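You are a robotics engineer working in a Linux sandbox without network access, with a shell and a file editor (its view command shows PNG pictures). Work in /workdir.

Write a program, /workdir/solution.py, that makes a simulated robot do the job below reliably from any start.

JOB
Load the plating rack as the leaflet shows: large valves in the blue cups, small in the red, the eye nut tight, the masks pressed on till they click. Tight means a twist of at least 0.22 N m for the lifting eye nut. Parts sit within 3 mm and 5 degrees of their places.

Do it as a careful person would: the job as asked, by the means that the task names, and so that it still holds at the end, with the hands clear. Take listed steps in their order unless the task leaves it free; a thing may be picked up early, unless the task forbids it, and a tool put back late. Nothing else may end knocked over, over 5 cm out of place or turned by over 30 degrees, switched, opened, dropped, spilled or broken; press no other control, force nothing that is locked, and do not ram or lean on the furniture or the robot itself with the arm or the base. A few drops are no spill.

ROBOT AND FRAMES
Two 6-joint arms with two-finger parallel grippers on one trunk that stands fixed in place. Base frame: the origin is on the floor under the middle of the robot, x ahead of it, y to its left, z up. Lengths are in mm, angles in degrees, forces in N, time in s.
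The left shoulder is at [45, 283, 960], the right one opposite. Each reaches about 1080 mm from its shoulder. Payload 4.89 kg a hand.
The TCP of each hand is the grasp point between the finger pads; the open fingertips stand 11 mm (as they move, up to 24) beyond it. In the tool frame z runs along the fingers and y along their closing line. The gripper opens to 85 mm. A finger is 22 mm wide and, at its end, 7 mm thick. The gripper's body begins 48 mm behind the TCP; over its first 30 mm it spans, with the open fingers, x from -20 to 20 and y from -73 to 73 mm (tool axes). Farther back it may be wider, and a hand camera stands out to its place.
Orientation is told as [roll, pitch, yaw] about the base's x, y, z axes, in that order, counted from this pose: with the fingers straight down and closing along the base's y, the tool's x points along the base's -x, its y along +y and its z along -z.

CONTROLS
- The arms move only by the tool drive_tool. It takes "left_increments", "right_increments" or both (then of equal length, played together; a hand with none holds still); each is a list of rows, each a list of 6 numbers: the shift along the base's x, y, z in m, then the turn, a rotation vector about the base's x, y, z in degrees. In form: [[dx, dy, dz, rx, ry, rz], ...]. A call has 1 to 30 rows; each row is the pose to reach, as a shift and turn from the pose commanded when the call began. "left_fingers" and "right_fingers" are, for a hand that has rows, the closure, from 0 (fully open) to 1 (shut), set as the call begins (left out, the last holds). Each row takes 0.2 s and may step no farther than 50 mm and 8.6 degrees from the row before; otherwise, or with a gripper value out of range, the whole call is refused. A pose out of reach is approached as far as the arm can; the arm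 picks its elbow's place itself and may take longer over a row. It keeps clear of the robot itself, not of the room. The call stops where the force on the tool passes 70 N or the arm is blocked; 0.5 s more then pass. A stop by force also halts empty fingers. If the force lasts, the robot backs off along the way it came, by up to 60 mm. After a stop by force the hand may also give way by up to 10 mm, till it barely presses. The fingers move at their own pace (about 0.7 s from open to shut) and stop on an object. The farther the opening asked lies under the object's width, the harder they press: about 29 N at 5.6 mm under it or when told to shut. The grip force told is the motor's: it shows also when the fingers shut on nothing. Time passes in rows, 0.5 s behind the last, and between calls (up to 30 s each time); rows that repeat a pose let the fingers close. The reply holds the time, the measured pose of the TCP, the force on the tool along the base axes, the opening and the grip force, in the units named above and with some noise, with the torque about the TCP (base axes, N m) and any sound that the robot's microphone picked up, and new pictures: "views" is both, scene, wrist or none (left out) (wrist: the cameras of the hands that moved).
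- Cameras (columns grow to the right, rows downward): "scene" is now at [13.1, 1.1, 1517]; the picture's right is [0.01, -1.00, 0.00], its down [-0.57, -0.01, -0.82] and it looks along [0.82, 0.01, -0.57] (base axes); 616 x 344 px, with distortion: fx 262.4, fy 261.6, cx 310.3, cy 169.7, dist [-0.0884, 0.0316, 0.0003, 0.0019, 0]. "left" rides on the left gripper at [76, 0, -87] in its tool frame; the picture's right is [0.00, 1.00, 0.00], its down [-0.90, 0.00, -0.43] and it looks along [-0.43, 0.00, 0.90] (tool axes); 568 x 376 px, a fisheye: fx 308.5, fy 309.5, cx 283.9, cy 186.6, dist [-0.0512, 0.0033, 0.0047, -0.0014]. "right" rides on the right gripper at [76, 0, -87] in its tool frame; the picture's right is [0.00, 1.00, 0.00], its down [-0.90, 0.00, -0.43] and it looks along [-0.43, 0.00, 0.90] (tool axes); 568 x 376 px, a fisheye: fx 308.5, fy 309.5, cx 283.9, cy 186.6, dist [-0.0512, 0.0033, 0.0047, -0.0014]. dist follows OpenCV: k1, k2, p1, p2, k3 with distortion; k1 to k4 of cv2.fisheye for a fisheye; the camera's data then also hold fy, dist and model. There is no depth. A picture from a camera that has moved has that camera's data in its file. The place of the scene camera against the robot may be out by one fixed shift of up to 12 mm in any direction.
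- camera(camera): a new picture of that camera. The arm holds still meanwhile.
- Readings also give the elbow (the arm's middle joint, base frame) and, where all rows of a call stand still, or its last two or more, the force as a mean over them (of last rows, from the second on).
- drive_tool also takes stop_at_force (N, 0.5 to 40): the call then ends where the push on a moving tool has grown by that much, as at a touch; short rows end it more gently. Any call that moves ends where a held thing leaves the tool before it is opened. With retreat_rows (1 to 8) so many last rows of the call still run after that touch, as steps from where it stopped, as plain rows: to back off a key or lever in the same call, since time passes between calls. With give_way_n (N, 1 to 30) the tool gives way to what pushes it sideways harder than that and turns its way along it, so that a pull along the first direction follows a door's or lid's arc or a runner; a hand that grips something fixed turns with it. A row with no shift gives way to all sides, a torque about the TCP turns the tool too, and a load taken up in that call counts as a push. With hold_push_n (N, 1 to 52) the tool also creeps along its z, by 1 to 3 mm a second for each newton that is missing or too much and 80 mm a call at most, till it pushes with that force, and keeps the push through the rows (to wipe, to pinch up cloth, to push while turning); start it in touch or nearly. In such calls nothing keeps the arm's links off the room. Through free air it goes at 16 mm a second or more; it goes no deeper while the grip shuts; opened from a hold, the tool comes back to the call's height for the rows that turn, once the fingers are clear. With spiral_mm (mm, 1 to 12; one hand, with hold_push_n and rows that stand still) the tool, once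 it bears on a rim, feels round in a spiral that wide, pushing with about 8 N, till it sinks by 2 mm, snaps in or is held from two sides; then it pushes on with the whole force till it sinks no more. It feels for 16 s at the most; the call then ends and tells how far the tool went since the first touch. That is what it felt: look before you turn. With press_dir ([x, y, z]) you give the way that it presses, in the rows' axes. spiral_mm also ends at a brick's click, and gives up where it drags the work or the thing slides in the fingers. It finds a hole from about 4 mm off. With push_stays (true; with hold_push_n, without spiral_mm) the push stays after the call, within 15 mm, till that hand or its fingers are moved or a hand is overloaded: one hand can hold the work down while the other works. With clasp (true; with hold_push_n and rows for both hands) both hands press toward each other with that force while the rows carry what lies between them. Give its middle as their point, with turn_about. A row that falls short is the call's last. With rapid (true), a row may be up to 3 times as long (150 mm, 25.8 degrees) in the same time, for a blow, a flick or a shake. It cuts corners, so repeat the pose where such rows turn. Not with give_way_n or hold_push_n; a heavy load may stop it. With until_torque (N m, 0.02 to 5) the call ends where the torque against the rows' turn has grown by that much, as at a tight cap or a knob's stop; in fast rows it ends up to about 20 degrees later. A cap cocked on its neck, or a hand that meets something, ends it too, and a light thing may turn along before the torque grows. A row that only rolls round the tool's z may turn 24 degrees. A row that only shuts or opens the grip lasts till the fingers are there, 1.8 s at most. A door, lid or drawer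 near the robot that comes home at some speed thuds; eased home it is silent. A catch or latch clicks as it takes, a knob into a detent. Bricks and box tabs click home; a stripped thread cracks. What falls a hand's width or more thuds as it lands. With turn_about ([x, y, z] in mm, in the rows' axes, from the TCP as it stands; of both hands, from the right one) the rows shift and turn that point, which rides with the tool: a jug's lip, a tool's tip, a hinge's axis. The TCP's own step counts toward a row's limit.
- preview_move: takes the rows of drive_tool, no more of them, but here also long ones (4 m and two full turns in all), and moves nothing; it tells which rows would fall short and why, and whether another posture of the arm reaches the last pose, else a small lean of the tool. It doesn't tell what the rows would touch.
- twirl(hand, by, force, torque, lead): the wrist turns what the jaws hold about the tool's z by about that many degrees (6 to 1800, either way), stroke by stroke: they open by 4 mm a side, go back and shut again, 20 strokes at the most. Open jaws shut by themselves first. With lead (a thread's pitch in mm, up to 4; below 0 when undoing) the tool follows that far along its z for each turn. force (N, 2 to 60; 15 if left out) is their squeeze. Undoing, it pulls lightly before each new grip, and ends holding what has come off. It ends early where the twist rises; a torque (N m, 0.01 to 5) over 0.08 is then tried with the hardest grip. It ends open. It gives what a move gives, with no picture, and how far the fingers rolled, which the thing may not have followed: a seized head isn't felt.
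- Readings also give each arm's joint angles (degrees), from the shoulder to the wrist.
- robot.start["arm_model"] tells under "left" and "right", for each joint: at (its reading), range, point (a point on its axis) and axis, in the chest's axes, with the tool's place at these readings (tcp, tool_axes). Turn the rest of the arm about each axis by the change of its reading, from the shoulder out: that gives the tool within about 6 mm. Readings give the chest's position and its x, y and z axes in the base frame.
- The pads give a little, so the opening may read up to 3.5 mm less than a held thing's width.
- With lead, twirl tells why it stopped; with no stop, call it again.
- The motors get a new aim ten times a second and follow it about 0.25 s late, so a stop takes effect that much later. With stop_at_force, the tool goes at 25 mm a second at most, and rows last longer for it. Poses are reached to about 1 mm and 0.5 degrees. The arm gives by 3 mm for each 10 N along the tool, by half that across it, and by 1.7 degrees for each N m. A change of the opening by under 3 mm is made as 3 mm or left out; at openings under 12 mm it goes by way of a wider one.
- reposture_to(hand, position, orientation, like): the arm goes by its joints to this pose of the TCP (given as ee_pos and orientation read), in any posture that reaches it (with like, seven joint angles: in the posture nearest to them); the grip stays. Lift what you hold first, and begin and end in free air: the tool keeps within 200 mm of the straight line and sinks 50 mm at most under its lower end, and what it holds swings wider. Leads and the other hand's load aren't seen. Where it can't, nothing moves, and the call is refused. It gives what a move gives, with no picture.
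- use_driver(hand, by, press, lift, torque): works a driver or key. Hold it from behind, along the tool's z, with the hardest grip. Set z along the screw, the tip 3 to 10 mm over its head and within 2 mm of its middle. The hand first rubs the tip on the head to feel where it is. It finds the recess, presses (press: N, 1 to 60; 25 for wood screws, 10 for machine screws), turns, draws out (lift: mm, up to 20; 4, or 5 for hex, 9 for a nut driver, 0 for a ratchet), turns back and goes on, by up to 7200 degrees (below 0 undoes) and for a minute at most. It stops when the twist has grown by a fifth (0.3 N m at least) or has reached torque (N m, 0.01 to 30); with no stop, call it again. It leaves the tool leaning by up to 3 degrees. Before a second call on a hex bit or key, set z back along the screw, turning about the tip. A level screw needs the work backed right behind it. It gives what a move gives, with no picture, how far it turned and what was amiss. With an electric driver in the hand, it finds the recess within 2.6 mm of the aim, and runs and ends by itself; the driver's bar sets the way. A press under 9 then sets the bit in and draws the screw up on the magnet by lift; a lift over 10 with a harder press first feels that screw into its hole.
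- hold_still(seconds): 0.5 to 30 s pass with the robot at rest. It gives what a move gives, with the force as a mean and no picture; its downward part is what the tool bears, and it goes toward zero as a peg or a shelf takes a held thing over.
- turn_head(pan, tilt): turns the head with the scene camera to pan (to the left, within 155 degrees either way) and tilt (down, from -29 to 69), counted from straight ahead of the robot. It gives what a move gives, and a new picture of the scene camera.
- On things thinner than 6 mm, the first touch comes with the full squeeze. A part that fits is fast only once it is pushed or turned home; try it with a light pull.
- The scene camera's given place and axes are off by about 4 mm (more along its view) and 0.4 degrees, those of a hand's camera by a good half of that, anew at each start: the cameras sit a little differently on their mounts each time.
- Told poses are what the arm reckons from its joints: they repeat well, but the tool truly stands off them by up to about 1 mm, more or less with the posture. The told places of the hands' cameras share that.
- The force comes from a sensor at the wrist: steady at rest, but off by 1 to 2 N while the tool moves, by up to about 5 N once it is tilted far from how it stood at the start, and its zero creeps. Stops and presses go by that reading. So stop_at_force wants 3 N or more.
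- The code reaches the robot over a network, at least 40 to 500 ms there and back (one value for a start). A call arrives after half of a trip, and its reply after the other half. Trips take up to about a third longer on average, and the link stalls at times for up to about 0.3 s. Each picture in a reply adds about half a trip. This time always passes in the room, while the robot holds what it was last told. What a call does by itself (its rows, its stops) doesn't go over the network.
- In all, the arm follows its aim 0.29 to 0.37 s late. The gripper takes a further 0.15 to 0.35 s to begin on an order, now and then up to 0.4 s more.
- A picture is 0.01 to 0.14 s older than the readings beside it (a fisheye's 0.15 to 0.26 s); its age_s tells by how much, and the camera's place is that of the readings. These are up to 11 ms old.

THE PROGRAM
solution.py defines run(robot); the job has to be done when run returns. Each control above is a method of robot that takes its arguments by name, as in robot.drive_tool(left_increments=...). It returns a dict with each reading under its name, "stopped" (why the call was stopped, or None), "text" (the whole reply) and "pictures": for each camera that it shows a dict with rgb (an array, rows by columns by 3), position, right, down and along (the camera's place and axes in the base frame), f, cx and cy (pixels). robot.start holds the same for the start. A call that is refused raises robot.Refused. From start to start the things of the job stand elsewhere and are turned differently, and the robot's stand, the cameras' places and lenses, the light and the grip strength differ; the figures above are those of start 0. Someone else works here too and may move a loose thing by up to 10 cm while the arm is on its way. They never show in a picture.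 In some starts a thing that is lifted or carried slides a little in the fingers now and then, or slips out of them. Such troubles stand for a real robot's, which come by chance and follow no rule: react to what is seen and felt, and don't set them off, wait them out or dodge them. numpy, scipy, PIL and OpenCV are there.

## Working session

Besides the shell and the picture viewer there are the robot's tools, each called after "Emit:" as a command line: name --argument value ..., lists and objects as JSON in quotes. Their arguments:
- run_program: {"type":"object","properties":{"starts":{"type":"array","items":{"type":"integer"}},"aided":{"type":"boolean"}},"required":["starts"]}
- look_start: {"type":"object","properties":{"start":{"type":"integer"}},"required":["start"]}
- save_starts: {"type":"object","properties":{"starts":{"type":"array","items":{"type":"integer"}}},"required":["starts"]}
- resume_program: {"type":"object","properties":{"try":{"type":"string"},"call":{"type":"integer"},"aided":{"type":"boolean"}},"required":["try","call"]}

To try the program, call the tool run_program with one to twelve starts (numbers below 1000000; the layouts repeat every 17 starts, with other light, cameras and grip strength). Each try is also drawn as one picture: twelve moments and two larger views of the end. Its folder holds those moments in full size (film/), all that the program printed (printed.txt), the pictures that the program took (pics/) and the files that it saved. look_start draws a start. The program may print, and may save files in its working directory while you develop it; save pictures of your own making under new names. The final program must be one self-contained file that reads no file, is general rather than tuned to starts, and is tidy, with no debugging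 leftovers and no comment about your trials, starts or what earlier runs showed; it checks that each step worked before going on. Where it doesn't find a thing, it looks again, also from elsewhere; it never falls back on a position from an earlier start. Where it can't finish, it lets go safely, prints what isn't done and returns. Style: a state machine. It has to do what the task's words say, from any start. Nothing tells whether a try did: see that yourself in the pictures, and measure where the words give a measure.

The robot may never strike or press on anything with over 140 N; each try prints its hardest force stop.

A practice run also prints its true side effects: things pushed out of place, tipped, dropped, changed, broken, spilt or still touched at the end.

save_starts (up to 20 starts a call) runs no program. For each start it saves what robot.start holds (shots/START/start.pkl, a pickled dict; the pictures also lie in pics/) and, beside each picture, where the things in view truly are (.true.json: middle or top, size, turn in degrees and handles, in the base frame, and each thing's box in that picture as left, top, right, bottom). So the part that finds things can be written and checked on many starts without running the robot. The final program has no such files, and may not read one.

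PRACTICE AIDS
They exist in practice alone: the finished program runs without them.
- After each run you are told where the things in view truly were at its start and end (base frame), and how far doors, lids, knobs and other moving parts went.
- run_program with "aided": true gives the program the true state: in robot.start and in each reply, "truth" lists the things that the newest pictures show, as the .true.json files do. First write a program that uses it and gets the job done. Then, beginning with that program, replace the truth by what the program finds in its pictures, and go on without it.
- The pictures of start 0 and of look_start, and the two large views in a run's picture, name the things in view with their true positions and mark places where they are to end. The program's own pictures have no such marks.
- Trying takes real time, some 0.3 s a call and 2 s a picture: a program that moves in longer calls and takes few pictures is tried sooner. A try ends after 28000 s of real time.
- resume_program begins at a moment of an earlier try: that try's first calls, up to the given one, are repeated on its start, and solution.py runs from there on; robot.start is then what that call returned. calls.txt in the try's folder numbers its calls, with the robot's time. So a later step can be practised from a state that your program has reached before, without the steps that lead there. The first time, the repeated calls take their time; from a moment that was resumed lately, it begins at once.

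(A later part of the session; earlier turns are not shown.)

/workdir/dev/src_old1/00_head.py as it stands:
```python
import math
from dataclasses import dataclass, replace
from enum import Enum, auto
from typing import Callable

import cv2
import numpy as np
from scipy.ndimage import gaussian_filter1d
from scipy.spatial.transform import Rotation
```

```bash
cd /workdir && cat src/00_head.py src/10_view.py
```

```text
import math
from dataclasses import dataclass
from enum import Enum, auto
from typing import Callable, NamedTuple

import cv2
import numpy as np
from scipy.ndimage import gaussian_filter1d
from scipy.spatial.transform import Rotation

# ---------------------------------------------------------------- geometry

UP = np.array([0.0, 0.0, 1.0])
FINGERS_DOWN = np.diag([-1.0, 1.0, -1.0])
FULL_GAP = 85.0
FINGERTIP = 23.4            # how far the shut fingers stand beyond the TCP


def fingertip(gap):
    return FINGERTIP - 12 * (gap / FULL_GAP) ** 2


def turn(rotvec_deg):
    return Rotation.from_rotvec(np.radians(rotvec_deg)).as_matrix()


def rotvec(matrix):
    return np.degrees(Rotation.from_matrix(matrix).as_rotvec())


def unit(v):
    return v / (np.linalg.norm(v, axis=-1, keepdims=True) + 1e-12)


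def heading(deg):
    return np.array([math.cos(math.radians(deg)), math.sin(math.radians(deg)), 0.0])


def bearing(v):
    return math.degrees(math.atan2(v[1], v[0]))


def wrap(deg, period=360.0):
    return (deg + period / 2) % period - period / 2


def flat_distance(a, b):
    return math.hypot(a[0] - b[0], a[1] - b[1])


def at_height(p, z):
    return np.array([p[0], p[1], z], float)


def attitude(yaw, tilt=0.0):
    """Tool axes with level jaws and the fingers leaning by tilt towards yaw."""
    return turn(yaw * UP) @ turn([0.0, -tilt, 0.0]) @ FINGERS_DOWN


def tool_yaw(R):
    return wrap(bearing(R[:, 1]) - 90)


class Pose:
    """A rigid placement: point p and axes R (columns)."""

    def __init__(self, p, R=None):
        self.p = np.array(p, float)
        self.R = np.eye(3) if R is None else R

    def __matmul__(self, other):
        return Pose(self.place(other.p), self.R @ other.R)

    def place(self, local):
        return np.asarray(local, float) @ self.R.T + self.p

    def inverse(self):
        return Pose(-self.R.T @ self.p, self.R.T)

    def moved(self, step, pivot=0.0):
        """Shifted by step[:3] and turned by step[3:], in base axes, about the point pivot up its own z."""
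        R = turn(step[3:]) @ self.R
        return Pose(self.p + step[:3] + pivot * (self.R[:, 2] - R[:, 2]), R)

    def raised(self, dz):
        return Pose(self.p + dz * UP, self.R)

    @property
    def yaw(self):
        return bearing(self.R[:, 0])

    @property
    def lean(self):
        return math.degrees(math.acos(min(1.0, max(-1.0, self.R[2, 2]))))


# ---------------------------------------------------------------- pictures

RED = (1.0, -1.0, 0.0)
BLUE = (0.0, -1.0, 1.0)
GREEN = (-1.0, 1.0, 0.0)
YELLOW = (0.6, 0.4, -1.0)
BRIGHT = (0.33, 0.34, 0.33)


class View:
    """A fisheye picture of a hand camera; mount corrects the camera's told place."""

    def __init__(self, picture, mount, tool, gap):
        self.rgb = np.asarray(picture["rgb"], np.float32)
        self.focal = np.array([picture["f"], picture["fy"]])
        self.centre = np.array([picture["cx"], picture["cy"]])
        self.dist = np.asarray(picture["dist"], float)
        axes = np.array([picture["right"], picture["down"], picture["along"]], float).T
        self.told = Pose(picture["position"], Rotation.from_matrix(axes).as_matrix())
        self.tool, self.gap = tool, gap
        self.set_mount(mount)

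    def set_mount(self, mount):
        self.camera = self.told @ Pose(mount[:3], turn(mount[3:]))

    def stretch(self, angle):
        q, k = angle * angle, self.dist
        return 1 + q * (k[0] + q * (k[1] + q * (k[2] + q * k[3])))

    def project(self, points):
        c = (points - self.camera.p) @ self.camera.R
        off_axis = np.hypot(c[..., 0], c[..., 1]) + 1e-9
        angle = np.arctan2(off_axis, c[..., 2])
        return self.centre + self.focal * c[..., :2] * (angle * self.stretch(angle) / off_axis)[..., None]

    def on_plane(self, pixels, z):
        """Where the rays through these pixels meet the level plane at z."""
        xy = (np.asarray(pixels, float) - self.centre) / self.focal
        radius = np.linalg.norm(xy, axis=-1) + 1e-9
        angle = radius
        for _ in range(8):
            angle = radius / self.stretch(angle)
        rays = np.concatenate([xy * (np.sin(angle) / radius)[..., None], np.cos(angle)[..., None]], -1)
        rays = rays @ self.camera.R.T
        return self.camera.p + rays * ((z - self.camera.p[2]) / rays[..., 2])[..., None]

    def shows(self, pixels, margin=4):
        size = np.array(self.rgb.shape[1::-1])
        return np.all((pixels > margin) & (pixels < size - 1 - margin), -1)

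    def behind_fingers(self, points):
        """Which points the fingers hide, or all but touch in the picture."""
        eye, points = self.tool.inverse().place(self.camera.p), self.tool.inverse().place(points)
        tips = fingertip(self.gap) + 0.5
        hidden = np.zeros(points.shape[:-1], bool)
        for face in (11.5, 0.0, -11.0):
            share = (eye[0] - face) / np.maximum(eye[0] - points[..., 0], eye[0] - face)
            y, z = (eye[k] + share * (points[..., k] - eye[k]) for k in (1, 2))
            aside, width = np.abs(y) - self.gap / 2, 15 + 0.5 * np.maximum(tips - 16 - z, 0)
            hidden |= (points[..., 0] < 12) & (z < tips) & (-1.5 < aside) & (aside < width)
        return hidden

    def sample(self, pixels):
        grid = np.asarray(pixels, np.float32)
        return cv2.remap(self.rgb, grid[..., 0], grid[..., 1], cv2.INTER_LINEAR,
                         borderMode=cv2.BORDER_REPLICATE)


# ---------------------------------------------------------------- outlines

class Edges:
    """Points on a part's outline, each with its tangent, the way out of the part, and the
    colour in which the part exceeds its background there (zero where either may)."""

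    def __init__(self, points, along, out, colour):
        self.points, self.along, self.out = points, along, out
        self.colour = np.broadcast_to(np.zeros(3) if colour is None else colour, points.shape)

    @staticmethod
    def join(pieces):
        return Edges(*(np.concatenate([getattr(piece, name) for piece in pieces])
                       for name in ("points", "along", "out", "colour")))

    def only(self, keep):
        return Edges(self.points[keep], self.along[keep], self.out[keep], self.colour[keep])


def rim(eye, centre, radius, colour, wall=None, bore=False, count=32):
    """A level circle. With wall True or False, only where its wall does or doesn't face the eye."""
    angles = (np.arange(count) + 0.5) * 2 * np.pi / count
    radial = np.stack([np.cos(angles), np.sin(angles), np.zeros(count)], 1)
    edges = Edges(np.asarray(centre) + radius * radial, np.cross(UP, radial),
                  -radial if bore else radial, colour)
    if wall is None:
        return edges
    return edges.only((np.sum(edges.out * (eye - edges.points), 1) > 0) == wall)


def flanks(eye, centre, radius, height, colour, count=8):
    """The two straight sides of an upright cylinder, as the eye sees them."""
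    towards = at_height(eye - np.asarray(centre), 0.0)
    spread = math.degrees(math.acos(min(1.0, radius / (np.linalg.norm(towards) + 1e-9))))
    out = np.repeat([heading(bearing(towards) + side * spread) for side in (1, -1)], count, 0)
    rise = np.tile((np.arange(count) + 0.5) * height / count, 2)[:, None] * UP
    edges = Edges(np.asarray(centre) + radius * out + rise, np.tile(UP, (2 * count, 1)), out, colour)
    return edges.only(np.full(2 * count, spread > 30))


def cylinder(eye, centre, radius, height, colour, bore=False, count=32):
    """The two ends of the silhouette of an upright cylinder, or of a shallow bore."""
    top = np.asarray(centre) + height * UP
    return Edges.join([rim(eye, top, radius, colour, bool(eye[2] < top[2]), bore, count),
                       rim(eye, centre, radius, colour, bool(eye[2] > centre[2]), bore, count)])


def lathe(eye, profile, colour):
    """The silhouette, from any side, of a turned part whose wall runs through these (radius, height) points."""
    corners = np.array([(0, profile[0][1]), *profile, (0, profile[-1][1])], float)
    steps = np.diff(corners, axis=0)
    normals = unit(steps[:, ::-1] * [1, -1])
    # A band faces the eye where the cosine of the angle from the eye's bearing passes its limit.
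    limits = np.sum(normals * (corners[1:] - [0, eye[2]]), 1) / (normals[:, 0] * math.hypot(*eye[:2]) + 1e-9)
    pieces = []
    for band in range(1, len(steps)):
        ring = rim(eye, corners[band, 1] * UP, corners[band, 0], colour, count=int(10 + 2 * corners[band, 0]))
        facing = ring.out @ heading(bearing(eye))
        ring.out = ring.out * normals[band - 1:band + 1, 0].sum() + UP * normals[band - 1:band + 1, 1].sum()
        pieces.append(ring.only((facing > limits[band - 1]) != (facing > limits[band])))
        count = math.ceil(np.linalg.norm(steps[band]) / 3)
        for side in (1, -1) if abs(limits[band]) < 1 else ():
            axes = np.array([heading(bearing(eye) + side * math.degrees(math.acos(limits[band]))), UP])
            points = corners[band] + (np.arange(count)[:, None] + 0.5) / count * steps[band]
            pieces.append(Edges(points @ axes, np.tile(unit(steps[band]) @ axes, (count, 1)),
                                np.tile(normals[band] @ axes, (count, 1)), colour))
    return Edges.join(pieces)


def wire(eye, points, along, radius, colour):
    """The two sides of a round wire through the points."""
    out = unit(np.cross(along, eye - points))
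    return Edges.join([Edges(points + side * radius * out, along, side * out, colour) for side in (1, -1)])


def behind(eye, points, centre, radius, height):
    """Which points an upright cylinder hides from the eye."""
    sight = eye - points
    rise = np.where(np.abs(sight[:, 2]) < 1e-6, 1e-6, sight[:, 2])
    ends = np.clip((centre[2] + np.array([[0.0], [height]]) - points[:, 2]) / rise, 0, 1)
    offset = np.asarray(centre[:2]) - points[:, :2]
    nearest = np.sum(offset * sight[:, :2], 1) / (np.sum(sight[:, :2] ** 2, 1) + 1e-9)
    nearest = np.clip(nearest, ends.min(0), ends.max(0))
    passes = np.linalg.norm(nearest[:, None] * sight[:, :2] - offset, axis=1) < radius
    return passes & (ends.max(0) > ends.min(0))


# ---------------------------------------------------------------- fitting outlines to pictures

class Match:
    """The edges of a picture that lie nearest to an outline, within reach pixels of it."""

    STEP = 0.5

    def __init__(self, view, outline, pose, reach):
        edges = outline(pose.inverse().place(view.camera.p))
        placed = pose.place(edges.points)
        edges = edges.only(view.shows(view.project(placed)) & ~view.behind_fingers(placed))
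        self.view, self.points = view, edges.points
        pixels = view.project(pose.place(edges.points))
        along = unit(view.project(pose.place(edges.points + 0.1 * edges.along)) - pixels)
        out = view.project(pose.place(edges.points + 0.1 * edges.out)) - pixels
        normal = along[:, ::-1] * [1, -1]
        self.normal = normal * np.sign(np.sum(normal * out, 1, keepdims=True))
        self.pixels, self.strength = pixels, np.zeros(len(pixels))
        if len(pixels):
            self.search(edges.colour, along, reach)

    def search(self, colour, along, reach):
        steps = np.arange(-reach - 2, reach + 2.01, self.STEP)
        line = self.pixels[:, None] + steps[None, :, None] * self.normal[:, None]
        profile = sum(self.view.sample(line + side * along[:, None]) for side in (-1, 0, 1)) / 3
        slope = -gaussian_filter1d(profile, 1.3, axis=1, order=1) / self.STEP
        drop = np.where(colour.any(1)[:, None], np.einsum("nsc,nc->ns", slope, colour),
                        np.linalg.norm(slope, axis=2) / math.sqrt(3))
        peak = (drop[:, 1:-1] >= drop[:, :-2]) & (drop[:, 1:-1] > drop[:, 2:])
        nearness = np.exp(-0.5 * (steps[1:-1] / reach) ** 2) * (np.abs(steps[1:-1]) <= reach)
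        merit = np.maximum(drop[:, 1:-1], 0) * peak * nearness
        rows, best = np.arange(len(drop)), merit.argmax(1) + 1
        before, top, after = (drop[rows, best + k] for k in (-1, 0, 1))
        fine = np.clip(0.5 * (before - after) / np.minimum(before - 2 * top + after, -1e-6), -0.5, 0.5)
        self.pixels = self.pixels + (steps[best] + fine * self.STEP)[:, None] * self.normal
        self.strength = np.where(merit.max(1) > 0, top, 0.0)

    @property
    def weight(self):
        return np.clip((self.strength - 1.5) / 4.5, 0, 1)

    def misfit(self, pose):
        return np.sum((self.view.project(pose.place(self.points)) - self.pixels) * self.normal, 1)


def solve(residuals, weights, start, spread, tolerance):
    """Robust Gauss-Newton; each unknown is drawn to zero within its spread (0: it stays)."""
    free = np.flatnonzero(spread)
    x = np.array(start, float)
    prior = np.diag((0.5 / np.asarray(spread, float)[free]) ** 2)
    for _ in range(3):
        r = residuals(x)
        slopes = np.stack([(residuals(x + 0.01 * np.eye(len(x))[k]) - r) / 0.01 for k in free], 1)
        weighted = slopes.T * (weights / (1 + (r / tolerance) ** 2) ** 2)
        x[free] -= np.linalg.solve(weighted @ slopes + prior, weighted @ r + prior @ x[free])
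    return x


def agreement(matches, pose):
    """The share of an outline that lies on edges of the pictures."""
    good = np.concatenate([m.weight * np.exp(-(m.misfit(pose) / 0.9) ** 2) for m in matches])
    return good.sum() / max(len(good), 20)


def fit(views, outline, pose, spread, reaches=(5, 3, 2, 2), pivot=0.0):
    """Moves a pose till its outline lies on the pictures' edges; gives the pose and its agreement."""
    step, matches = np.zeros(6), []
    for reach in reaches:
        matches = [Match(view, outline, pose.moved(step, pivot), reach) for view in views]
        step = solve(lambda x: np.concatenate([m.misfit(pose.moved(x, pivot)) for m in matches]),
                     np.concatenate([m.weight for m in matches]), step, spread, reach / 2)
    return pose.moved(step, pivot), agreement(matches, pose.moved(step, pivot))
```

```bash
cd /workdir && cat src/20_parts.py
```

```text
# ---------------------------------------------------------------- the parts (mm, origin under the middle)

ORIGIN = np.zeros(3)
CUP_CIRCLE = 60.0
FOOT_RADIUS, FOOT_TOP, CUP_DEPTH, POST_TOP = 85.0, 12.0, 6.0, 117.0
SLEEVE_LENGTH, VALVE_LENGTH, HUB_LENGTH, MASK_LENGTH = 58.0, 104.0, 34.0, 23.0
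STEM_RADIUS = 3.3
TRAY_FLOOR, PLATE_TOP = 4.0, 8.0
SPIDER_SEAT = FOOT_TOP + SLEEVE_LENGTH
NUT_SEAT = SPIDER_SEAT + HUB_LENGTH
STEM_TOP = FOOT_TOP + VALVE_LENGTH


def cup_centre(cup):
    """Cups are numbered round the foot; the even ones are blue."""
    return CUP_CIRCLE * heading(45 * cup) + FOOT_TOP * UP


def foot_outline(eye, filled=()):
    pieces = [rim(eye, FOOT_TOP * UP, FOOT_RADIUS, GREEN, False, count=96)]
    for cup in range(8):
        colour, outer = (BLUE, 22.0) if cup % 2 == 0 else (RED, 18.0)
        pieces.append(cylinder(eye, cup_centre(cup), outer, CUP_DEPTH, colour))
        if cup not in filled:
            pieces.append(cylinder(eye, cup_centre(cup), outer - 3.25, CUP_DEPTH, colour, bore=True))
    edges = Edges.join(pieces)
    return edges.only(~behind(eye, edges.points, ORIGIN, 7, POST_TOP))


def bare_foot_outline(eye):
    return Edges.join([foot_outline(eye), flanks(eye, 30 * UP, 5, 70, RED, 35), flanks(eye, 106 * UP, 4, 9, RED, 9)])


def sleeve_outline(eye):
    top = SLEEVE_LENGTH * UP
    return Edges.join([rim(eye, top, 11, None), rim(eye, top, 5.5, BRIGHT, False, True, 24),
                       flanks(eye, ORIGIN, 11, SLEEVE_LENGTH, None), rim(eye, ORIGIN, 11, None, True)])


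def stem_outline(eye):
    return Edges.join([flanks(eye, 24 * UP, STEM_RADIUS, 70, None, 12),
                       rim(eye, VALVE_LENGTH * UP, STEM_RADIUS, None, False, count=12)])


def valve_outline(radius):
    def outline(eye):
        head = cylinder(eye, ORIGIN, radius, 1.3, None, count=48)
        return Edges.join([head.only(~behind(eye, head.points, ORIGIN, STEM_RADIUS + 1, VALVE_LENGTH)),
                           stem_outline(eye)])
    return outline


def spider_outline(eye):
    pieces = []
    for arm in range(8):
        way = heading(45 * arm)
        ring = cylinder(eye, CUP_CIRCLE * way, 9.3, 5.5, None, count=20)
        pieces.append(ring.only(ring.out @ way > -0.7))
        for out in (heading(45 * arm + 90), heading(45 * arm - 90)):
            points = np.linspace(24, 46, 4)[:, None] * way + 3.2 * out
            points = points + 5.3 * UP * ((eye - points) @ out < 0)[:, None]
            pieces.append(Edges(points, np.tile(way, (4, 1)), np.tile(out, (4, 1)), None))
    star = Edges.join(pieces)
    return Edges.join([star.only(~behind(eye, star.points, ORIGIN, 13, HUB_LENGTH)),
                       rim(eye, HUB_LENGTH * UP, 12, None, count=24), flanks(eye, 12 * UP, 12, 20, None, 4)])


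def nut_ring(eye):
    """The nut's ring stands in the y-z plane."""
    angles = np.radians(np.arange(-30, 211, 12))
    radial = np.stack([0 * angles, np.cos(angles), np.sin(angles)], 1)
    return wire(eye, 31 * UP + 13.8 * radial, np.cross([1, 0, 0], radial), 3.5, YELLOW)


def nut_outline(eye):
    return Edges.join([nut_ring(eye), flanks(eye, ORIGIN, 11.3, 10, YELLOW, 4), rim(eye, ORIGIN, 11.3, YELLOW, True)])


def mask_outline(eye):
    return Edges.join([rim(eye, ORIGIN, 6.45, YELLOW, True, count=24), flanks(eye, ORIGIN, 6.45, 20, YELLOW, 6),
                       rim(eye, 20.7 * UP, 6.45, None, False, count=24)])


# ---------------------------------------------------------------- where parts may be in a picture

ROUGH_BENCH = 740.0
BENCH_AREA = np.array([[540.0, -640.0], [1200.0, 640.0]])
CELL = 1.5


def in_reach(point):
    return (540 < point[0]) & (point[0] < 1110) & (abs(point[1]) < 640)


def flatten(view, z):
    """The picture as a map of the level plane at z, and which of its cells are in sight."""
    x, y = np.meshgrid(*(np.arange(low, high, CELL) for low, high in BENCH_AREA.T), indexing="ij")
    points = np.stack([x, y, np.full_like(x, z)], -1)
    pixels = view.project(points)
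    return view.sample(pixels), view.shows(pixels) & ~view.behind_fingers(points) & in_reach(points.T).T


def channel(image, colour):
    return image @ np.array(colour, np.float32)


def peaks(score, count, floor, apart=9):
    """The cells of a map's highest local maxima."""
    cells = np.argwhere((score >= cv2.dilate(score, np.ones((apart, apart), np.uint8))) & (score > floor))
    return [tuple(cell) for cell in cells[np.argsort(-score[tuple(cells.T)])[:count]]]


def cell_pose(cell, z, yaw=0.0):
    return Pose(at_height(BENCH_AREA[0] + CELL * np.array(cell), z), turn(yaw * UP))


def stencil(radius):
    steps = CELL * np.arange(-int(radius / CELL), int(radius / CELL) + 1)
    return np.stack(np.meshgrid(steps, steps, indexing="ij"), -1)


def correlate(image, pattern):
    pattern = cv2.GaussianBlur(pattern.astype(np.float32), (0, 0), 0.8)
    half = len(pattern) // 2
    padded = cv2.copyMakeBorder(image, half, half, half, half, cv2.BORDER_REPLICATE)
    return cv2.matchTemplate(padded, pattern, cv2.TM_CCOEFF_NORMED)


def turned_guesses(image, seen, pattern, yaws, z, floor):
    scores = np.array([correlate(image, pattern(yaw)) for yaw in yaws])
    return [cell_pose(cell, z, yaws[scores[(slice(None), *cell)].argmax()])
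            for cell in peaks(scores.max(0) * seen, 3, floor, 31)]


def guess_foot(view, bench):
    def pattern(yaw):
        rings = np.zeros(stencil(84).shape)
        for cup in range(8):
            distance = np.linalg.norm(stencil(84) - CUP_CIRCLE * heading(yaw + 45 * cup)[:2], axis=-1)
            rings[..., cup % 2] += np.abs(distance - (16.5 if cup % 2 else 20.5)) < 2.5
        return rings

    image, seen = flatten(view, bench + FOOT_TOP + CUP_DEPTH / 2)
    colours = np.clip(np.dstack([channel(image, BLUE), channel(image, RED)]), -10, 60)
    return turned_guesses(colours, seen, pattern, np.arange(0, 90, 7.5), bench, 0.15)


def guess_spider(view, bench):
    def pattern(yaw):
        grid, star = stencil(74), 0
        for arm in range(8):
            along, across = (grid @ heading(yaw + 45 * arm + side)[:2] for side in (0, 90))
            eye = np.abs(np.hypot(along - CUP_CIRCLE, across) - 7) < 2.8
            star = star | eye | ((along > 0) & (along < 53) & (np.abs(across) < 3.7))
        return star

    image, seen = flatten(view, bench + 4)
    return turned_guesses(channel(image, GREEN), seen, pattern, np.arange(0, 45, 5.0), bench, 0.25)


def guess_sleeve(view, bench):
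    distance = np.linalg.norm(stencil(12), axis=-1)
    pattern = np.where(distance < 5, 0.0, np.where(distance < 11, 1.0, 0.7))
    image, seen = flatten(view, bench + SLEEVE_LENGTH)
    grey = channel(image, BRIGHT)
    contrast = cv2.blur(grey, (15, 15)) - cv2.blur(grey, (3, 3))
    return [cell_pose(cell, bench) for cell in peaks(correlate(grey, pattern) * seen * (contrast > 12), 10, 0.45)]


def guess_valves(radius):
    def guess(view, bench):
        image, seen = flatten(view, bench + TRAY_FLOOR)
        grey = np.log(channel(image, BRIGHT) + 15)
        slope = np.dstack([cv2.Sobel(grey, -1, 0, 1), cv2.Sobel(grey, -1, 1, 0)])
        score = np.zeros(grey.shape, np.float32)
        for angle in range(0, 360, 15):
            way, side = heading(angle)[:2], heading(angle + 90)[:2]
            edge = np.clip(np.abs(channel(slope, way)) - np.abs(channel(slope, side)), 0, 0.5) * seen
            score += np.roll(edge, -np.rint(radius / CELL * way).astype(int), (0, 1)) / 12
        return [cell_pose(cell, bench + TRAY_FLOOR) for cell in peaks(score, 14, 0.3, 15)]
    return guess


def yellow_pixels(view):
    red, green, blue = np.moveaxis(cv2.GaussianBlur(view.rgb, (0, 0), 0.7), -1, 0)
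    return ((green - blue > 0.36 * (green + blue) + 6) & (red > green) & (green > 0.55 * red)).astype(np.uint8)


def guess_masks(view, bench):
    depth = cv2.distanceTransform(yellow_pixels(view), cv2.DIST_L2, 5)
    middles = [view.on_plane(cell[::-1], bench + PLATE_TOP + 10)
               for cell in peaks(cv2.GaussianBlur(depth, (0, 0), 2), 30, 1.5, 7)]
    return [Pose(at_height(middle, bench + PLATE_TOP)) for middle in middles]


def guess_nut(view, bench):
    closed = cv2.morphologyEx(yellow_pixels(view), cv2.MORPH_CLOSE, np.ones((5, 5), np.uint8))
    _, _, boxes, centres = cv2.connectedComponentsWithStats(closed)
    guesses = []
    for box, centre in zip(boxes[1:], centres[1:]):
        middle = view.on_plane(centre, bench + 23)
        area = box[cv2.CC_STAT_AREA] * (np.linalg.norm(middle - view.camera.p) / view.focal[0]) ** 2
        if 330 < area < 2500:
            guesses += [Pose(at_height(middle, bench), turn(yaw * UP)) for yaw in range(0, 180, 30)]
    return guesses


class Hold(NamedTuple):
    """A height over a part's underside at which it is gripped, and its width there."""
    height: float
    width: float


@dataclass(frozen=True)
class Kind:
    name: str
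    outline: Callable
    guess: Callable
    height: float
    radius: float
    hold: Hold
    least: float = 0.4      # the agreement from which it counts as seen
    period: float = 0.0     # the turn that leaves it alike; 0 if it is round
    shelf: float = 0.0      # the height of the tray or plate that it comes on

    @property
    def alike(self):
        """The kinds that it may be taken for, itself among them."""
        return VALVES if self in VALVES else (self,)

    def turned_like(self, pose, other):
        """Of the poses that look alike, the one whose yaw is nearest to the other's."""
        by = other.yaw - pose.yaw
        return Pose(pose.p, pose.R @ turn((by - wrap(by, self.period) if self.period else by) * UP))


def valve(name, radius):
    return Kind(name, valve_outline(radius), guess_valves(radius), VALVE_LENGTH, radius, Hold(101, 7), shelf=TRAY_FLOOR)


FOOT = Kind("foot", foot_outline, guess_foot, POST_TOP, FOOT_RADIUS, Hold(88, 10), least=0.3, period=90)
SLEEVE = Kind("sleeve", sleeve_outline, guess_sleeve, SLEEVE_LENGTH, 11, Hold(64, 22))
LARGE_VALVE, SMALL_VALVE = valve("large valve", 18), valve("small valve", 14)
SPIDER = Kind("spider", spider_outline, guess_spider, HUB_LENGTH, 69.5, Hold(35, 24), least=0.5, period=45)
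NUT = Kind("eye nut", nut_outline, guess_nut, 48.5, 17.5, Hold(43, 8), least=0.36, period=180)
MASK = Kind("mask", mask_outline, guess_masks, MASK_LENGTH, 6.5, Hold(33, 13), least=0.56, shelf=PLATE_TOP)
VALVES = (LARGE_VALVE, SMALL_VALVE)
PARTS = (SLEEVE, *VALVES, SPIDER, NUT, MASK)


@dataclass(frozen=True, eq=False)
class Part:
    """A part as it was seen."""
    kind: Kind
    pose: Pose
    score: float = 1.0
    is_inverted: bool = False

    @property
    def is_seen(self):
        return self.score > self.kind.least

    @property
    def is_propped(self):
        return self.pose.lean > 1.5

    @property
    def has_fallen(self):
        return self.pose.lean > 35

    @property
    def middle(self):
        return self.pose.place(self.kind.height / 2 * UP)

    @property
    def column(self):
        """An upright cylinder round what is tall of it: x, y, top and radius."""
        if self.has_fallen:
            return (*self.middle[:2], self.middle[2] + self.kind.radius, self.kind.height / 2)
        radius = STEM_RADIUS if self.kind in VALVES else self.kind.radius
        return (*self.pose.p[:2], self.pose.p[2] + self.kind.height, radius)

    @property
    def columns(self):
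        """Upright cylinders that cover it more closely."""
        if not self.has_fallen:
            return [self.column]
        radius = self.kind.radius
        axis = self.pose.place(np.linspace(radius / 2, self.kind.height - radius / 2, 5)[:, None] * UP)
        return [(x, y, z + radius, radius) for x, y, z in axis]

    def overlaps(self, other):
        cores = [12 if part.kind is SPIDER else part.kind.radius for part in (self, other)]
        return flat_distance(self.middle, other.middle) < 0.8 * sum(cores)


def columns_of(parts):
    return [column for part in parts for column in part.columns]


def shows_hollow(views, pose):
    """Whether a standing mask has its dark opening on top."""
    ring = np.array([heading(angle) for angle in range(0, 360, 30)])
    top = pose.place(MASK_LENGTH * UP + np.array([1.2 * ring, 4.8 * ring]))
    shades = [view.sample(view.project(top))[..., 0].mean(1) for view in views]
    return np.mean([(middle + 1) / (around + 1) for middle, around in shades]) < 0.8


def fit_standing(kind, views, guess, bench):
    """A part standing near a guess, on the bench or on its shelf."""
    spread = np.array([9, 9, 5 if kind is FOOT or len(views) > 1 else 0, 0, 0, 20 if kind.period else 0])
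    pose, score = fit(views, kind.outline, guess, spread, (7, 4, 3, 2))
    if kind is FOOT:
        return Part(kind, pose, score)
    if kind is SPIDER and len(views) > 1:
        propped = Part(kind, *fit(views, kind.outline, guess, spread + [0, 0, 0, 5, 5, 0], (9, 7, 4, 3, 2)))
        if propped.is_propped and propped.score > score:
            return propped
    halfway = bench + kind.shelf / 2
    level = bench + kind.shelf * (pose.p[2] > halfway - (2 if guess.p[2] > halfway else 0.5))
    if abs(pose.p[2] - level) > 5 or score < 0.8 * kind.least:
        return Part(kind, pose, 0.0)
    settled, second = fit(views, kind.outline, Pose(at_height(pose.p, level), pose.R), spread * [1, 1, 0, 1, 1, 1])
    score = max(score, second)
    if kind in VALVES:
        score = min(score, 0.1 + agreement([Match(view, stem_outline, pose, 2) for view in views], pose))
    return Part(kind, settled, score, kind is MASK and shows_hollow(views, settled))


def clearest(parts):
    return sorted(parts, key=lambda part: -part.score)


def distinct(parts):
    """Of parts seen in one place, only the first."""
    kept = []
    for part in parts:
        if not any(part.overlaps(other) for other in kept):
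            kept.append(part)
    return kept


def find(kinds, views, bench):
    """The standing parts that the views agree on, the clearest first."""
    found = []
    for kind in kinds:
        for guess in [guess for view in views for guess in kind.guess(view, bench)]:
            if in_reach(guess.p) and not any(part.score > 0.7 and flat_distance(part.pose.p, guess.p) < 6
                                             for part in found):
                found.append(fit_standing(kind, views, guess, bench))
    return distinct(clearest(part for part in found if part.is_seen))


def calibrate(views, bench, bench_spread):
    """The camera's mount and the foot's pose that fit several views of the foot, or None."""
    sightings = [find([FOOT], [view], bench) for view in views]
    if not all(sightings):
        return None
    poses = [found[0].pose for found in sightings]
    foot = Pose(at_height(poses[0].p, bench), poses[0].R)
    matches = [Match(view, foot_outline, FOOT.turned_like(pose, foot), 3) for view, pose in zip(views, poses)]

    def misfits(x):
        for view in views:
            view.set_mount(x[6:])
        return np.concatenate([match.misfit(foot.moved(x[:6])) for match in matches])

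    x = np.zeros(12)
    for reach in (20, 6, 3, 2, 2):
        spread = [20, 20, bench_spread, 0.1, 0.1, 20] + [2.5] * 3 + [0.3] * 3
        x = solve(misfits, np.concatenate([match.weight for match in matches]), x, spread, reach / 2)
        misfits(x)
        if reach <= 6:
            matches = [Match(view, bare_foot_outline, foot.moved(x[:6]), 3) for view in views]
    dbg('calib', x[6:], foot.moved(x[:6]), np.array([agreement([m], foot.moved(x[:6])) for m in matches]))  #dbg
    if min(agreement([match], foot.moved(x[:6])) for match in matches) < 0.45:
        return None
    return x[6:], foot.moved(x[:6])
```

```bash
cd /workdir && cat src/30_fallen.py src/40_arm.py
```

```text
# ---------------------------------------------------------------- parts that have fallen over

def fallen_valve_outline(radius):
    profile = ((radius, 0), (radius, 1.5), (radius - 3, 4.3), (7.5, 9), (4.5, 15), (STEM_RADIUS, 23),
               (STEM_RADIUS, VALVE_LENGTH))
    return lambda eye: lathe(eye, profile, None)


def fallen_sleeve_outline(eye):
    return lathe(eye, ((11, 0), (11, SLEEVE_LENGTH)), None)


def fallen_nut_outline(eye):
    ring, body = nut_ring(eye), lathe(eye, ((11.5, 0), (11.5, 13.6)), YELLOW)
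    return Edges.join([ring.only(~behind(eye, ring.points, ORIGIN, 12, 15)), body])


def fallen_mask_outline(eye):
    return lathe(eye, ((6.45, 0), (6.45, 18), (5.6, 21), (3.8, MASK_LENGTH)), YELLOW)


def yellowness(image):
    return channel(image, YELLOW)


def paleness(image):
    blue = image[..., 2] / (image[..., 0] + 1)
    return np.clip(400 * (blue - np.median(blue)), 0, 50) * (image[..., 0] > 0.7 * np.median(image[..., 0]))


def glint(image):
    return np.minimum(cv2.morphologyEx(image.min(-1), cv2.MORPH_TOPHAT, np.ones((5, 5), np.uint8)), 90)


@dataclass(frozen=True)
class Fallen:
    """How a kind of part looks, and is pinched, when it lies on its side."""
    outline: Callable
    feature: Callable       # makes it stand out in a map,
    bar: tuple              # as a bar of this width from one height on the part to another
    rests: tuple            # how high the two ends of its axis may lie; first on the bare bench
    least: float
    holds: tuple            # each a height on the part and its width there, or its length if taken by the ends
    bite: float             # how far under the axis the fingertips reach


def fallen_valve(radius):
    return Fallen(fallen_valve_outline(radius), glint, (3, 20, VALVE_LENGTH),
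                  ((radius, STEM_RADIUS), (38, 5), (radius + 2, 34)), 0.3, ((40, 7), (30, 7), (55, 7)), 6)


FALLEN = {
    LARGE_VALVE: fallen_valve(LARGE_VALVE.radius),
    SMALL_VALVE: fallen_valve(SMALL_VALVE.radius),
    SLEEVE: Fallen(fallen_sleeve_outline, paleness, (22, 0, SLEEVE_LENGTH), ((11, 11), (19, 19)), 0.55,
                   ((35, 22), (22, 22), (47, 22), (SLEEVE_LENGTH / 2, SLEEVE_LENGTH)), 8),
    NUT: Fallen(fallen_nut_outline, yellowness, (26, 0, NUT.height), ((13.5, 2.5), (21.5, 10.5)), 0.36,
                ((31, 35), (6, 23)), 4.5),
    MASK: Fallen(fallen_mask_outline, yellowness, (13, 0, MASK_LENGTH), ((6.5, 6.5), (15, 15)), 0.6,
                 ((17.5, 13), (8, 13), (MASK_LENGTH / 2, MASK_LENGTH)), 4.5),
}


def lying_pose(underside, axis):
    """The pose of a part whose axis runs this way; the ring of a nut lies flat."""
    return Pose(underside, turn(bearing(axis) * UP) @ turn([0, math.degrees(math.acos(unit(axis)[2])), 0]))


def lying_on_bench(kind):
    low, high = FALLEN[kind].rests[0]
    return lying_pose(low * UP, np.array([kind.height, 0, high - low]))


def find_bars(fallen, view, bench):
    """Where a picture shows bars like a fallen part's, as level poses whose x runs along them."""
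    width, first, last = fallen.bar
    half = (last - first) / 2

    def pattern(yaw):
        along, across = (np.abs(stencil(1.4 * half + 8) @ heading(yaw + side)[:2]) for side in (0, 90))
        line = np.clip((width / 2 - across) / CELL + 0.5, 0, 1)
        inside, beyond = line * (along < half), line * (np.abs(along - 1.2 * half - 3) < 0.2 * half + 2)
        beside = (np.abs(across - width / 2 - 5) < 3) & (along < half)
        return inside / inside.sum() - 0.5 * beyond / beyond.sum() - 0.5 * beside / beside.sum()

    level = bench + np.mean(fallen.rests[0])
    image, seen = flatten(view, level)
    yaws, feature = np.arange(0, 180, min(15, 120 / half)), fallen.feature(image)
    scores = np.array([cv2.filter2D(feature, -1, pattern(yaw)) for yaw in yaws])
    return [cell_pose(cell, level, yaws[scores[(slice(None), *cell)].argmax()])
            for cell in peaks(scores.max(0) * seen, 12, 6, 7 + 2 * int(half / 7))]


def ways_to_lie(kind, view, bar, bench):
    """The poses in which a part would show as this bar."""
    _, first, last = FALLEN[kind].bar
    half = (last - first) / 2
    for way in (1, -1):
        for shift in (-18, -6, 6, 18) if kind in VALVES else (0,):
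            pixels = view.project(bar.place(np.outer([shift - half, shift + half], [way, 0, 0])))
            for rest in FALLEN[kind].rests:
                start, end = (view.on_plane(pixel, bench + np.interp(height, (0, kind.height), rest))
                              for pixel, height in zip(pixels, (first, last)))
                yield lying_pose((start + end) / 2 - (first + half) * unit(end - start), end - start)


def shine(view, pose):
    """How much brighter than the picture as a whole the streak along a valve's stem is."""
    stem = pose.place(np.linspace(20, 100, 20)[:, None] * UP)
    pixels = view.project(stem[:, None] + np.linspace(-2.5, 2.5, 7)[:, None] * pose.R[:, 1])
    return np.median(view.sample(pixels).min(-1).max(1)) / np.median(view.rgb[::8, ::8])


def fit_fallen(kind, views, guess, bench, reaches):
    """A part lying near a guess. It scores less where it is partly unseen, rests on nothing or, as a valve, is dull."""
    sloping = 15 if kind in VALVES else 0.7
    pose, score = fit(views, FALLEN[kind].outline, guess, [9, 9, 5, sloping, sloping, 20], reaches, kind.height / 2)
    pose = lying_pose(pose.p, pose.R[:, 2])
    axis = pose.place(np.linspace(0, kind.height, 9)[:, None] * UP)
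    in_sight = [np.mean(view.shows(view.project(axis)) & ~view.behind_fingers(axis)) for view in views]
    score *= np.mean(sorted(in_sight)[-2:])
    floor = min(axis[[0, -1], 2] - FALLEN[kind].rests[0]) - bench
    score *= np.interp(floor, (-9, -3, 9, 30), (0, 1, 1, 0.5))
    if kind in VALVES:
        score *= np.interp(np.mean([shine(view, pose) for view in views]), (0.5, 1.1), (0.3, 1))
    return Part(kind, pose, score)


def polish(part, views, bench):
    """Fits a fallen part anew from poses all round its own, as long as that makes it clearer."""
    for _ in range(4):
        side, axis = part.pose.R[:, 1], part.pose.R[:, 2]
        shifts = [5 * axis, 12 * axis, 3 * side, 3 * UP]
        turns = [8 * UP, 180 * UP] + [5 * side] * (part.kind in VALVES)
        steps = [np.r_[shift, ORIGIN] for shift in shifts] + [np.r_[ORIGIN, by] for by in turns]
        best = clearest(fit_fallen(kind, views, part.pose.moved(way * step, kind.height / 2), bench, (4, 2))
                        for kind in part.kind.alike for step in steps for way in (1, -1))[0]
        if best.score < part.score + 0.005:
            break
        part = best
    return part


def find_fallen(kind, views, bench, near=None):
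    """The fallen parts that the views agree on, the clearest first; with near, only those about that part."""
    found = [fit_fallen(kind, views, near.pose, bench, (6, 4, 2))] if near else []
    for view in views:
        for bar in find_bars(FALLEN[kind], view, bench):
            if near is None or flat_distance(bar.p, near.middle) < 60:
                poses = ways_to_lie(kind, view, bar, bench)
                rough = clearest(fit_fallen(kind, views, pose, bench, (6,)) for pose in poses)
                found += [fit_fallen(kind, views, part.pose, bench, (6, 4, 2)) for part in rough[:3]]
    standing = find(kind.alike, views, bench)
    found = [part for part in found if not any(
        flat_distance(part.middle, other.middle) < 9 and other.score > part.score for other in standing)]
    found = [polish(part, views, bench) for part in distinct(clearest(found))[:6]]
    return distinct(clearest(part for part in found if part.score > FALLEN[kind].least))


# ---------------------------------------------------------------- ways to take a part

MOST_TILT = 20              # of a hand that fits a part to the rack
BY_RIM = Hold(37, 35)       # of the eye nut's ring


@dataclass(frozen=True, eq=False)
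class Pinch:
    """A way to take a part between level jaws, which turn it by skew as they shut."""
    part: Part
    hold: Hold
    skew: float
    tool: Pose

    @property
    def pose(self):
        """The part's, once the jaws have shut."""
        return self.part.pose.moved(np.r_[ORIGIN, self.skew * UP], self.hold.height)

    @property
    def yaw(self):
        return tool_yaw(self.tool.R)

    @property
    def tilt(self):
        return 180 - self.tool.lean

    @property
    def is_final(self):
        """Whether the part can go to its seat in this grip."""
        is_upright = self.tilt < (0 if self.part.kind is NUT else MOST_TILT) + 1
        return is_upright and self.hold == self.part.kind.hold and not (self.skew or self.part.is_propped)


def standing_pinches(part, radial):
    """A round part is taken from about the radial bearing; the nut's ring by its faces or by its rim."""
    ways = [(part.kind.hold, 0, radial + by) for by in range(-90, 91, 15)]
    if part.kind is NUT:
        ways = [(NUT.hold, skew, part.pose.yaw + skew + by) for skew in (0, -15, 15, -30, 30) for by in (-90, 90)]
        ways += [(BY_RIM, skew, part.pose.yaw + skew + by) for skew in (0, -10, 10) for by in (0, 180)]
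    return [Pinch(part, hold, skew, Pose(part.pose.place(hold.height * UP), attitude(yaw, tilt)))
            for hold, skew, yaw in ways for tilt in range(0, 51, 5)]


def lying_pinches(part):
    fallen = FALLEN[part.kind]
    for hold in map(Hold._make, fallen.holds):
        by_ends = hold.width == part.kind.height
        for skew in (0,) if by_ends else (0, -20, 20):
            for yaw in (bearing(part.pose.R[:, 2]) + skew + 90 * by_ends + flip for flip in (0, 180)):
                for tilt in range(-55, 56, 5):
                    R = attitude(yaw, tilt)
                    lowest_corner = 11 * abs(R[2, 0]) - fingertip(hold.width) * R[2, 2]
                    shift = (lowest_corner - fallen.bite) * UP - 0.2 * tilt * heading(yaw)
                    yield Pinch(part, hold, skew, Pose(part.pose.place(hold.height * UP) + shift, R))

# ---------------------------------------------------------------- the arms

GIVE = 0.5                  # how far the commanded pose runs ahead of the tool for each newton of a push
ROW_TIME, MOST_ROWS = 0.2, 30
FAST, BRISK, SLOW, CREEP = 210.0, 110.0, 25.0, 10.0
MOST_YAW = 135.0


class Trouble(Exception):
    """A step went otherwise than planned."""


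def between(start, end, share):
    """A tool pose on the way between two; its yaw never passes behind, where the wrist's range ends."""
    yaws = tool_yaw(start.R), tool_yaw(end.R)
    first, last = turn(-yaws[0] * UP) @ start.R, turn(-yaws[1] * UP) @ end.R
    leaning = turn(share * rotvec(last @ first.T)) @ first
    return Pose(start.p + share * (end.p - start.p), turn((yaws[0] + share * (yaws[1] - yaws[0])) * UP) @ leaning)


def hand_balls(gap):
    """Balls that cover the wrist, the gripper and its camera: x, y, z in the tool's frame, and radius."""
    balls = [(0, 0, -242, 62), (0, 0, -190, 50), (0, 0, -135, 45), (0, 0, -80, 38), (76, 0, -97, 28)]
    for side in (1, -1):
        balls += [(x, side * (gap / 2 + 4), z, 4) for x in (-8, 0, 8) for z in (20, 13, 6)]
        balls += [(0, side * (gap / 2 + 9), -6, 14), (0, side * (gap / 2 + 18), -28, 21), (0, side * 48, -62, 26)]
    return np.array(balls, float)


def clearances(tool, balls, columns):
    """How far balls that ride on the tool keep from each of these upright cylinders."""
    middles, columns = tool.place(balls[:, :3]), np.array(columns, float).reshape(-1, 1, 4)
    aside = np.linalg.norm(middles[:, :2] - columns[..., :2], axis=-1) - columns[..., 3]
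    above = middles[:, 2] - columns[..., 2]
    return (np.hypot(np.maximum(aside, 0), np.maximum(above, 0)) - balls[:, 3]).min(1)


def clearance(tool, balls, columns):
    return clearances(tool, balls, columns).min(initial=1e3)


def floor_at(z):
    return (0, 0, z, 1e4)


def can_stand(held, gap):
    """Whether a part that sits like this in the fingers can be stood on the bench."""
    tool = held.inverse()
    return tool.lean > 180 - 58 and clearance(tool, hand_balls(gap), [floor_at(0)]) > 1.8


class Arm:
    def __init__(self, robot, side):
        self.robot, self.side = robot, side
        self.outward = 1 if side == "left" else -1
        self.reading = robot.start
        self.aim = self.pose
        self.mount = np.zeros(6)
        self.bench = ROUGH_BENCH
        self.kind = self.held = None    # the part in the fingers and its pose in the tool's frame
        self.width = 0.0                # of that part, where it is held
        self.clicked = False
        model = robot.start["arm_model"][side]
        point, axis = np.array(model["point"], float), np.array(model["axis"], float)
        point[6] += axis[6] * ((point[5] - point[6]) @ axis[6])
        across = axis[1] * np.sign(axis[1, 1])
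        links = [np.linalg.norm(np.cross(point[b] - point[a], across)) for a, b in ((1, 3), (3, 4), (4, 6))]
        self.shoulder = point[0] + robot.start["chest position"]
        self.offset = (point[6] - point[0]) @ across
        self.span, self.wrist_link = links[0] + links[1], links[2]
        self.hand_length = np.linalg.norm(model["tcp"] - point[6])

    def read(self, name):
        return self.reading[f"{self.side}_{name}"]

    @property
    def pose(self):
        turned = Rotation.from_euler("xyz", self.read("orientation"), degrees=True).as_matrix()
        return Pose(self.read("ee_pos"), turned @ FINGERS_DOWN)

    @property
    def gap(self):
        return self.read("finger_gap")

    @property
    def force(self):
        return np.array(self.read("force"))

    @property
    def twist(self):
        return self.read("ft_torque")[2]

    def forearm_end(self, tool):
        """Two points on the axis of the wrist's first joint: the one on the forearm, and the one by the hand."""
        wrist = tool.p - self.hand_length * tool.R[:, 2] - self.shoulder
        across = heading(bearing(wrist) + 90 - math.degrees(math.asin(self.offset / math.hypot(*wrist[:2]))))
        by_hand = self.shoulder + wrist - self.wrist_link * unit(np.cross(tool.R[:, 2], across))
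        return np.array([by_hand - self.offset * across, by_hand])

    def reaches(self, tool, share=0.985):
        """Whether the arm gets there with its elbow still bent."""
        return np.linalg.norm(self.forearm_end(tool)[0] - self.shoulder) < share * self.span

    def balls(self, tool, gap):
        """The balls of the hand, and before them those that cover the forearm's end."""
        ends = tool.inverse().place(np.linspace(*self.forearm_end(tool), 3))
        return np.vstack([np.c_[ends, [68] * 3], hand_balls(gap)])

    def drawn_in(self, tool):
        """The pose, drawn towards the shoulder as far as the arm needs to reach it."""
        back = unit(at_height(self.shoulder - tool.p, 0))
        nearer = (Pose(tool.p + by * back, tool.R) for by in range(0, 300, 2))
        return next((pose for pose in nearer if self.reaches(pose, 0.997)), tool)

    def way(self, start, goal, count):
        """The poses of so many even steps to a goal, each within reach."""
        return [self.drawn_in(between(start, goal, (k + 1) / count)) for k in range(count)]

    def look(self):
        return View(self.robot.camera(camera=self.side)["pictures"][self.side], self.mount, self.pose, self.gap)

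    def drive(self, poses, gap=None, **options):
        """One call of drive_tool through these poses; tells why it stopped, if it did."""
        rows = [[*((pose.p - self.aim.p) / 1000).tolist(), *rotvec(pose.R @ self.aim.R.T).tolist()] for pose in poses]
        options[f"{self.side}_increments"] = rows
        if gap is not None:
            options[f"{self.side}_fingers"] = float(np.clip(1 - gap / FULL_GAP, 0, 1))
        self.reading = self.robot.drive_tool(**options)
        self.clicked |= any(sound in str(self.reading.get("heard")) for sound in ("snap", "click"))
        stopped, end = self.reading["stopped"], poses[-1]
        if self.kind and ("left the tool" in str(stopped) or self.gap < self.width - 4):
            self.aim, self.kind = self.pose, None
            raise Trouble("the part has slipped out of the fingers")
        if stopped and ("limit" in stopped or not {"stop_at_force", "until_torque", "spiral_mm"} & set(options)):
            self.aim = self.pose
            raise Trouble(stopped)
        stray = np.linalg.norm(self.pose.p - end.p)
        if "hold_push_n" in options:
            self.aim = Pose(at_height(self.pose.p if "spiral_mm" in options else end.p,
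                                      self.pose.p[2] - GIVE * self.force[2]), end.R)
            if stopped and "until_torque" in options:
                self.aim.R = attitude(tool_yaw(self.pose.R))
        elif stopped:
            way = unit(end.p - self.aim.p)
            self.aim = Pose(self.aim.p + way * (way @ (self.pose.p - self.aim.p)), end.R)
        elif stray > 12:
            self.aim = self.pose
            raise Trouble("the arm fell short of its aim")
        elif len(poses) > 1 and np.linalg.norm(self.force) < 3.5:
            self.aim = between(end, self.pose, 1.0 if stray > 1.2 else 0.5)
        else:
            self.aim = end
        return stopped

    def move(self, *goals, speed=FAST, gap=None, **options):
        """Straight from goal to goal, resting a row at each; tells why it stopped early, if it did."""
        poses, start = [], self.aim
        for goal in goals:
            way = [self.drawn_in(start), *self.way(start, goal, 6)]
            rows = max(max(np.linalg.norm(b.p - a.p) / (speed * ROW_TIME), np.linalg.norm(rotvec(b.R @ a.R.T)) / 8.2)
                       for a, b in zip(way, way[1:]))
            poses += self.way(start, goal, max(1, math.ceil(6 * rows - 0.01))) + way[-1:]
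            start = way[-1]
        calls = math.ceil(len(poses) / MOST_ROWS)
        for call in range(calls):
            stopped = self.drive(poses[len(poses) * call // calls:len(poses) * (call + 1) // calls], gap, **options)
            if stopped:
                return stopped
        return None

    def feel_down(self, goal, force=4.0, speed=CREEP, **options):
        """Lowers the tool till it touches; tells how far above the goal it then stands."""
        self.move(goal, speed=speed, stop_at_force=force, **options)
        return self.pose.p[2] - goal.p[2]

    def set_gap(self, gap):
        self.drive([self.aim], gap)

    def take(self, kind, pose, width):
        """Shuts the fingers on a part that is this wide between them."""
        self.set_gap(0)
        if not -2.3 < self.gap - width < 3:
            raise Trouble(f"the fingers missed the {kind.name}")
        self.kind, self.held, self.width, self.clicked = kind, self.pose.inverse() @ pose, width, False

    def release(self, gap):
        self.kind = None
        self.set_gap(gap)

    def push_down(self, force, rows=3, **options):
        self.drive([self.aim] * rows, hold_push_n=force, press_dir=[0, 0, -1], **options)

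    def roll(self, by, step=22.0, **options):
        """Turns the hand about its own axis, clockwise from above; tells why it stopped early, if it did."""
        count = min(MOST_ROWS - 1, math.ceil(abs(by) / step))
        poses = [Pose(self.aim.p, self.aim.R @ turn(by * (k + 1) / count * UP)) for k in range(count)]
        return self.drive(poses + poses[-1:], **options)
```

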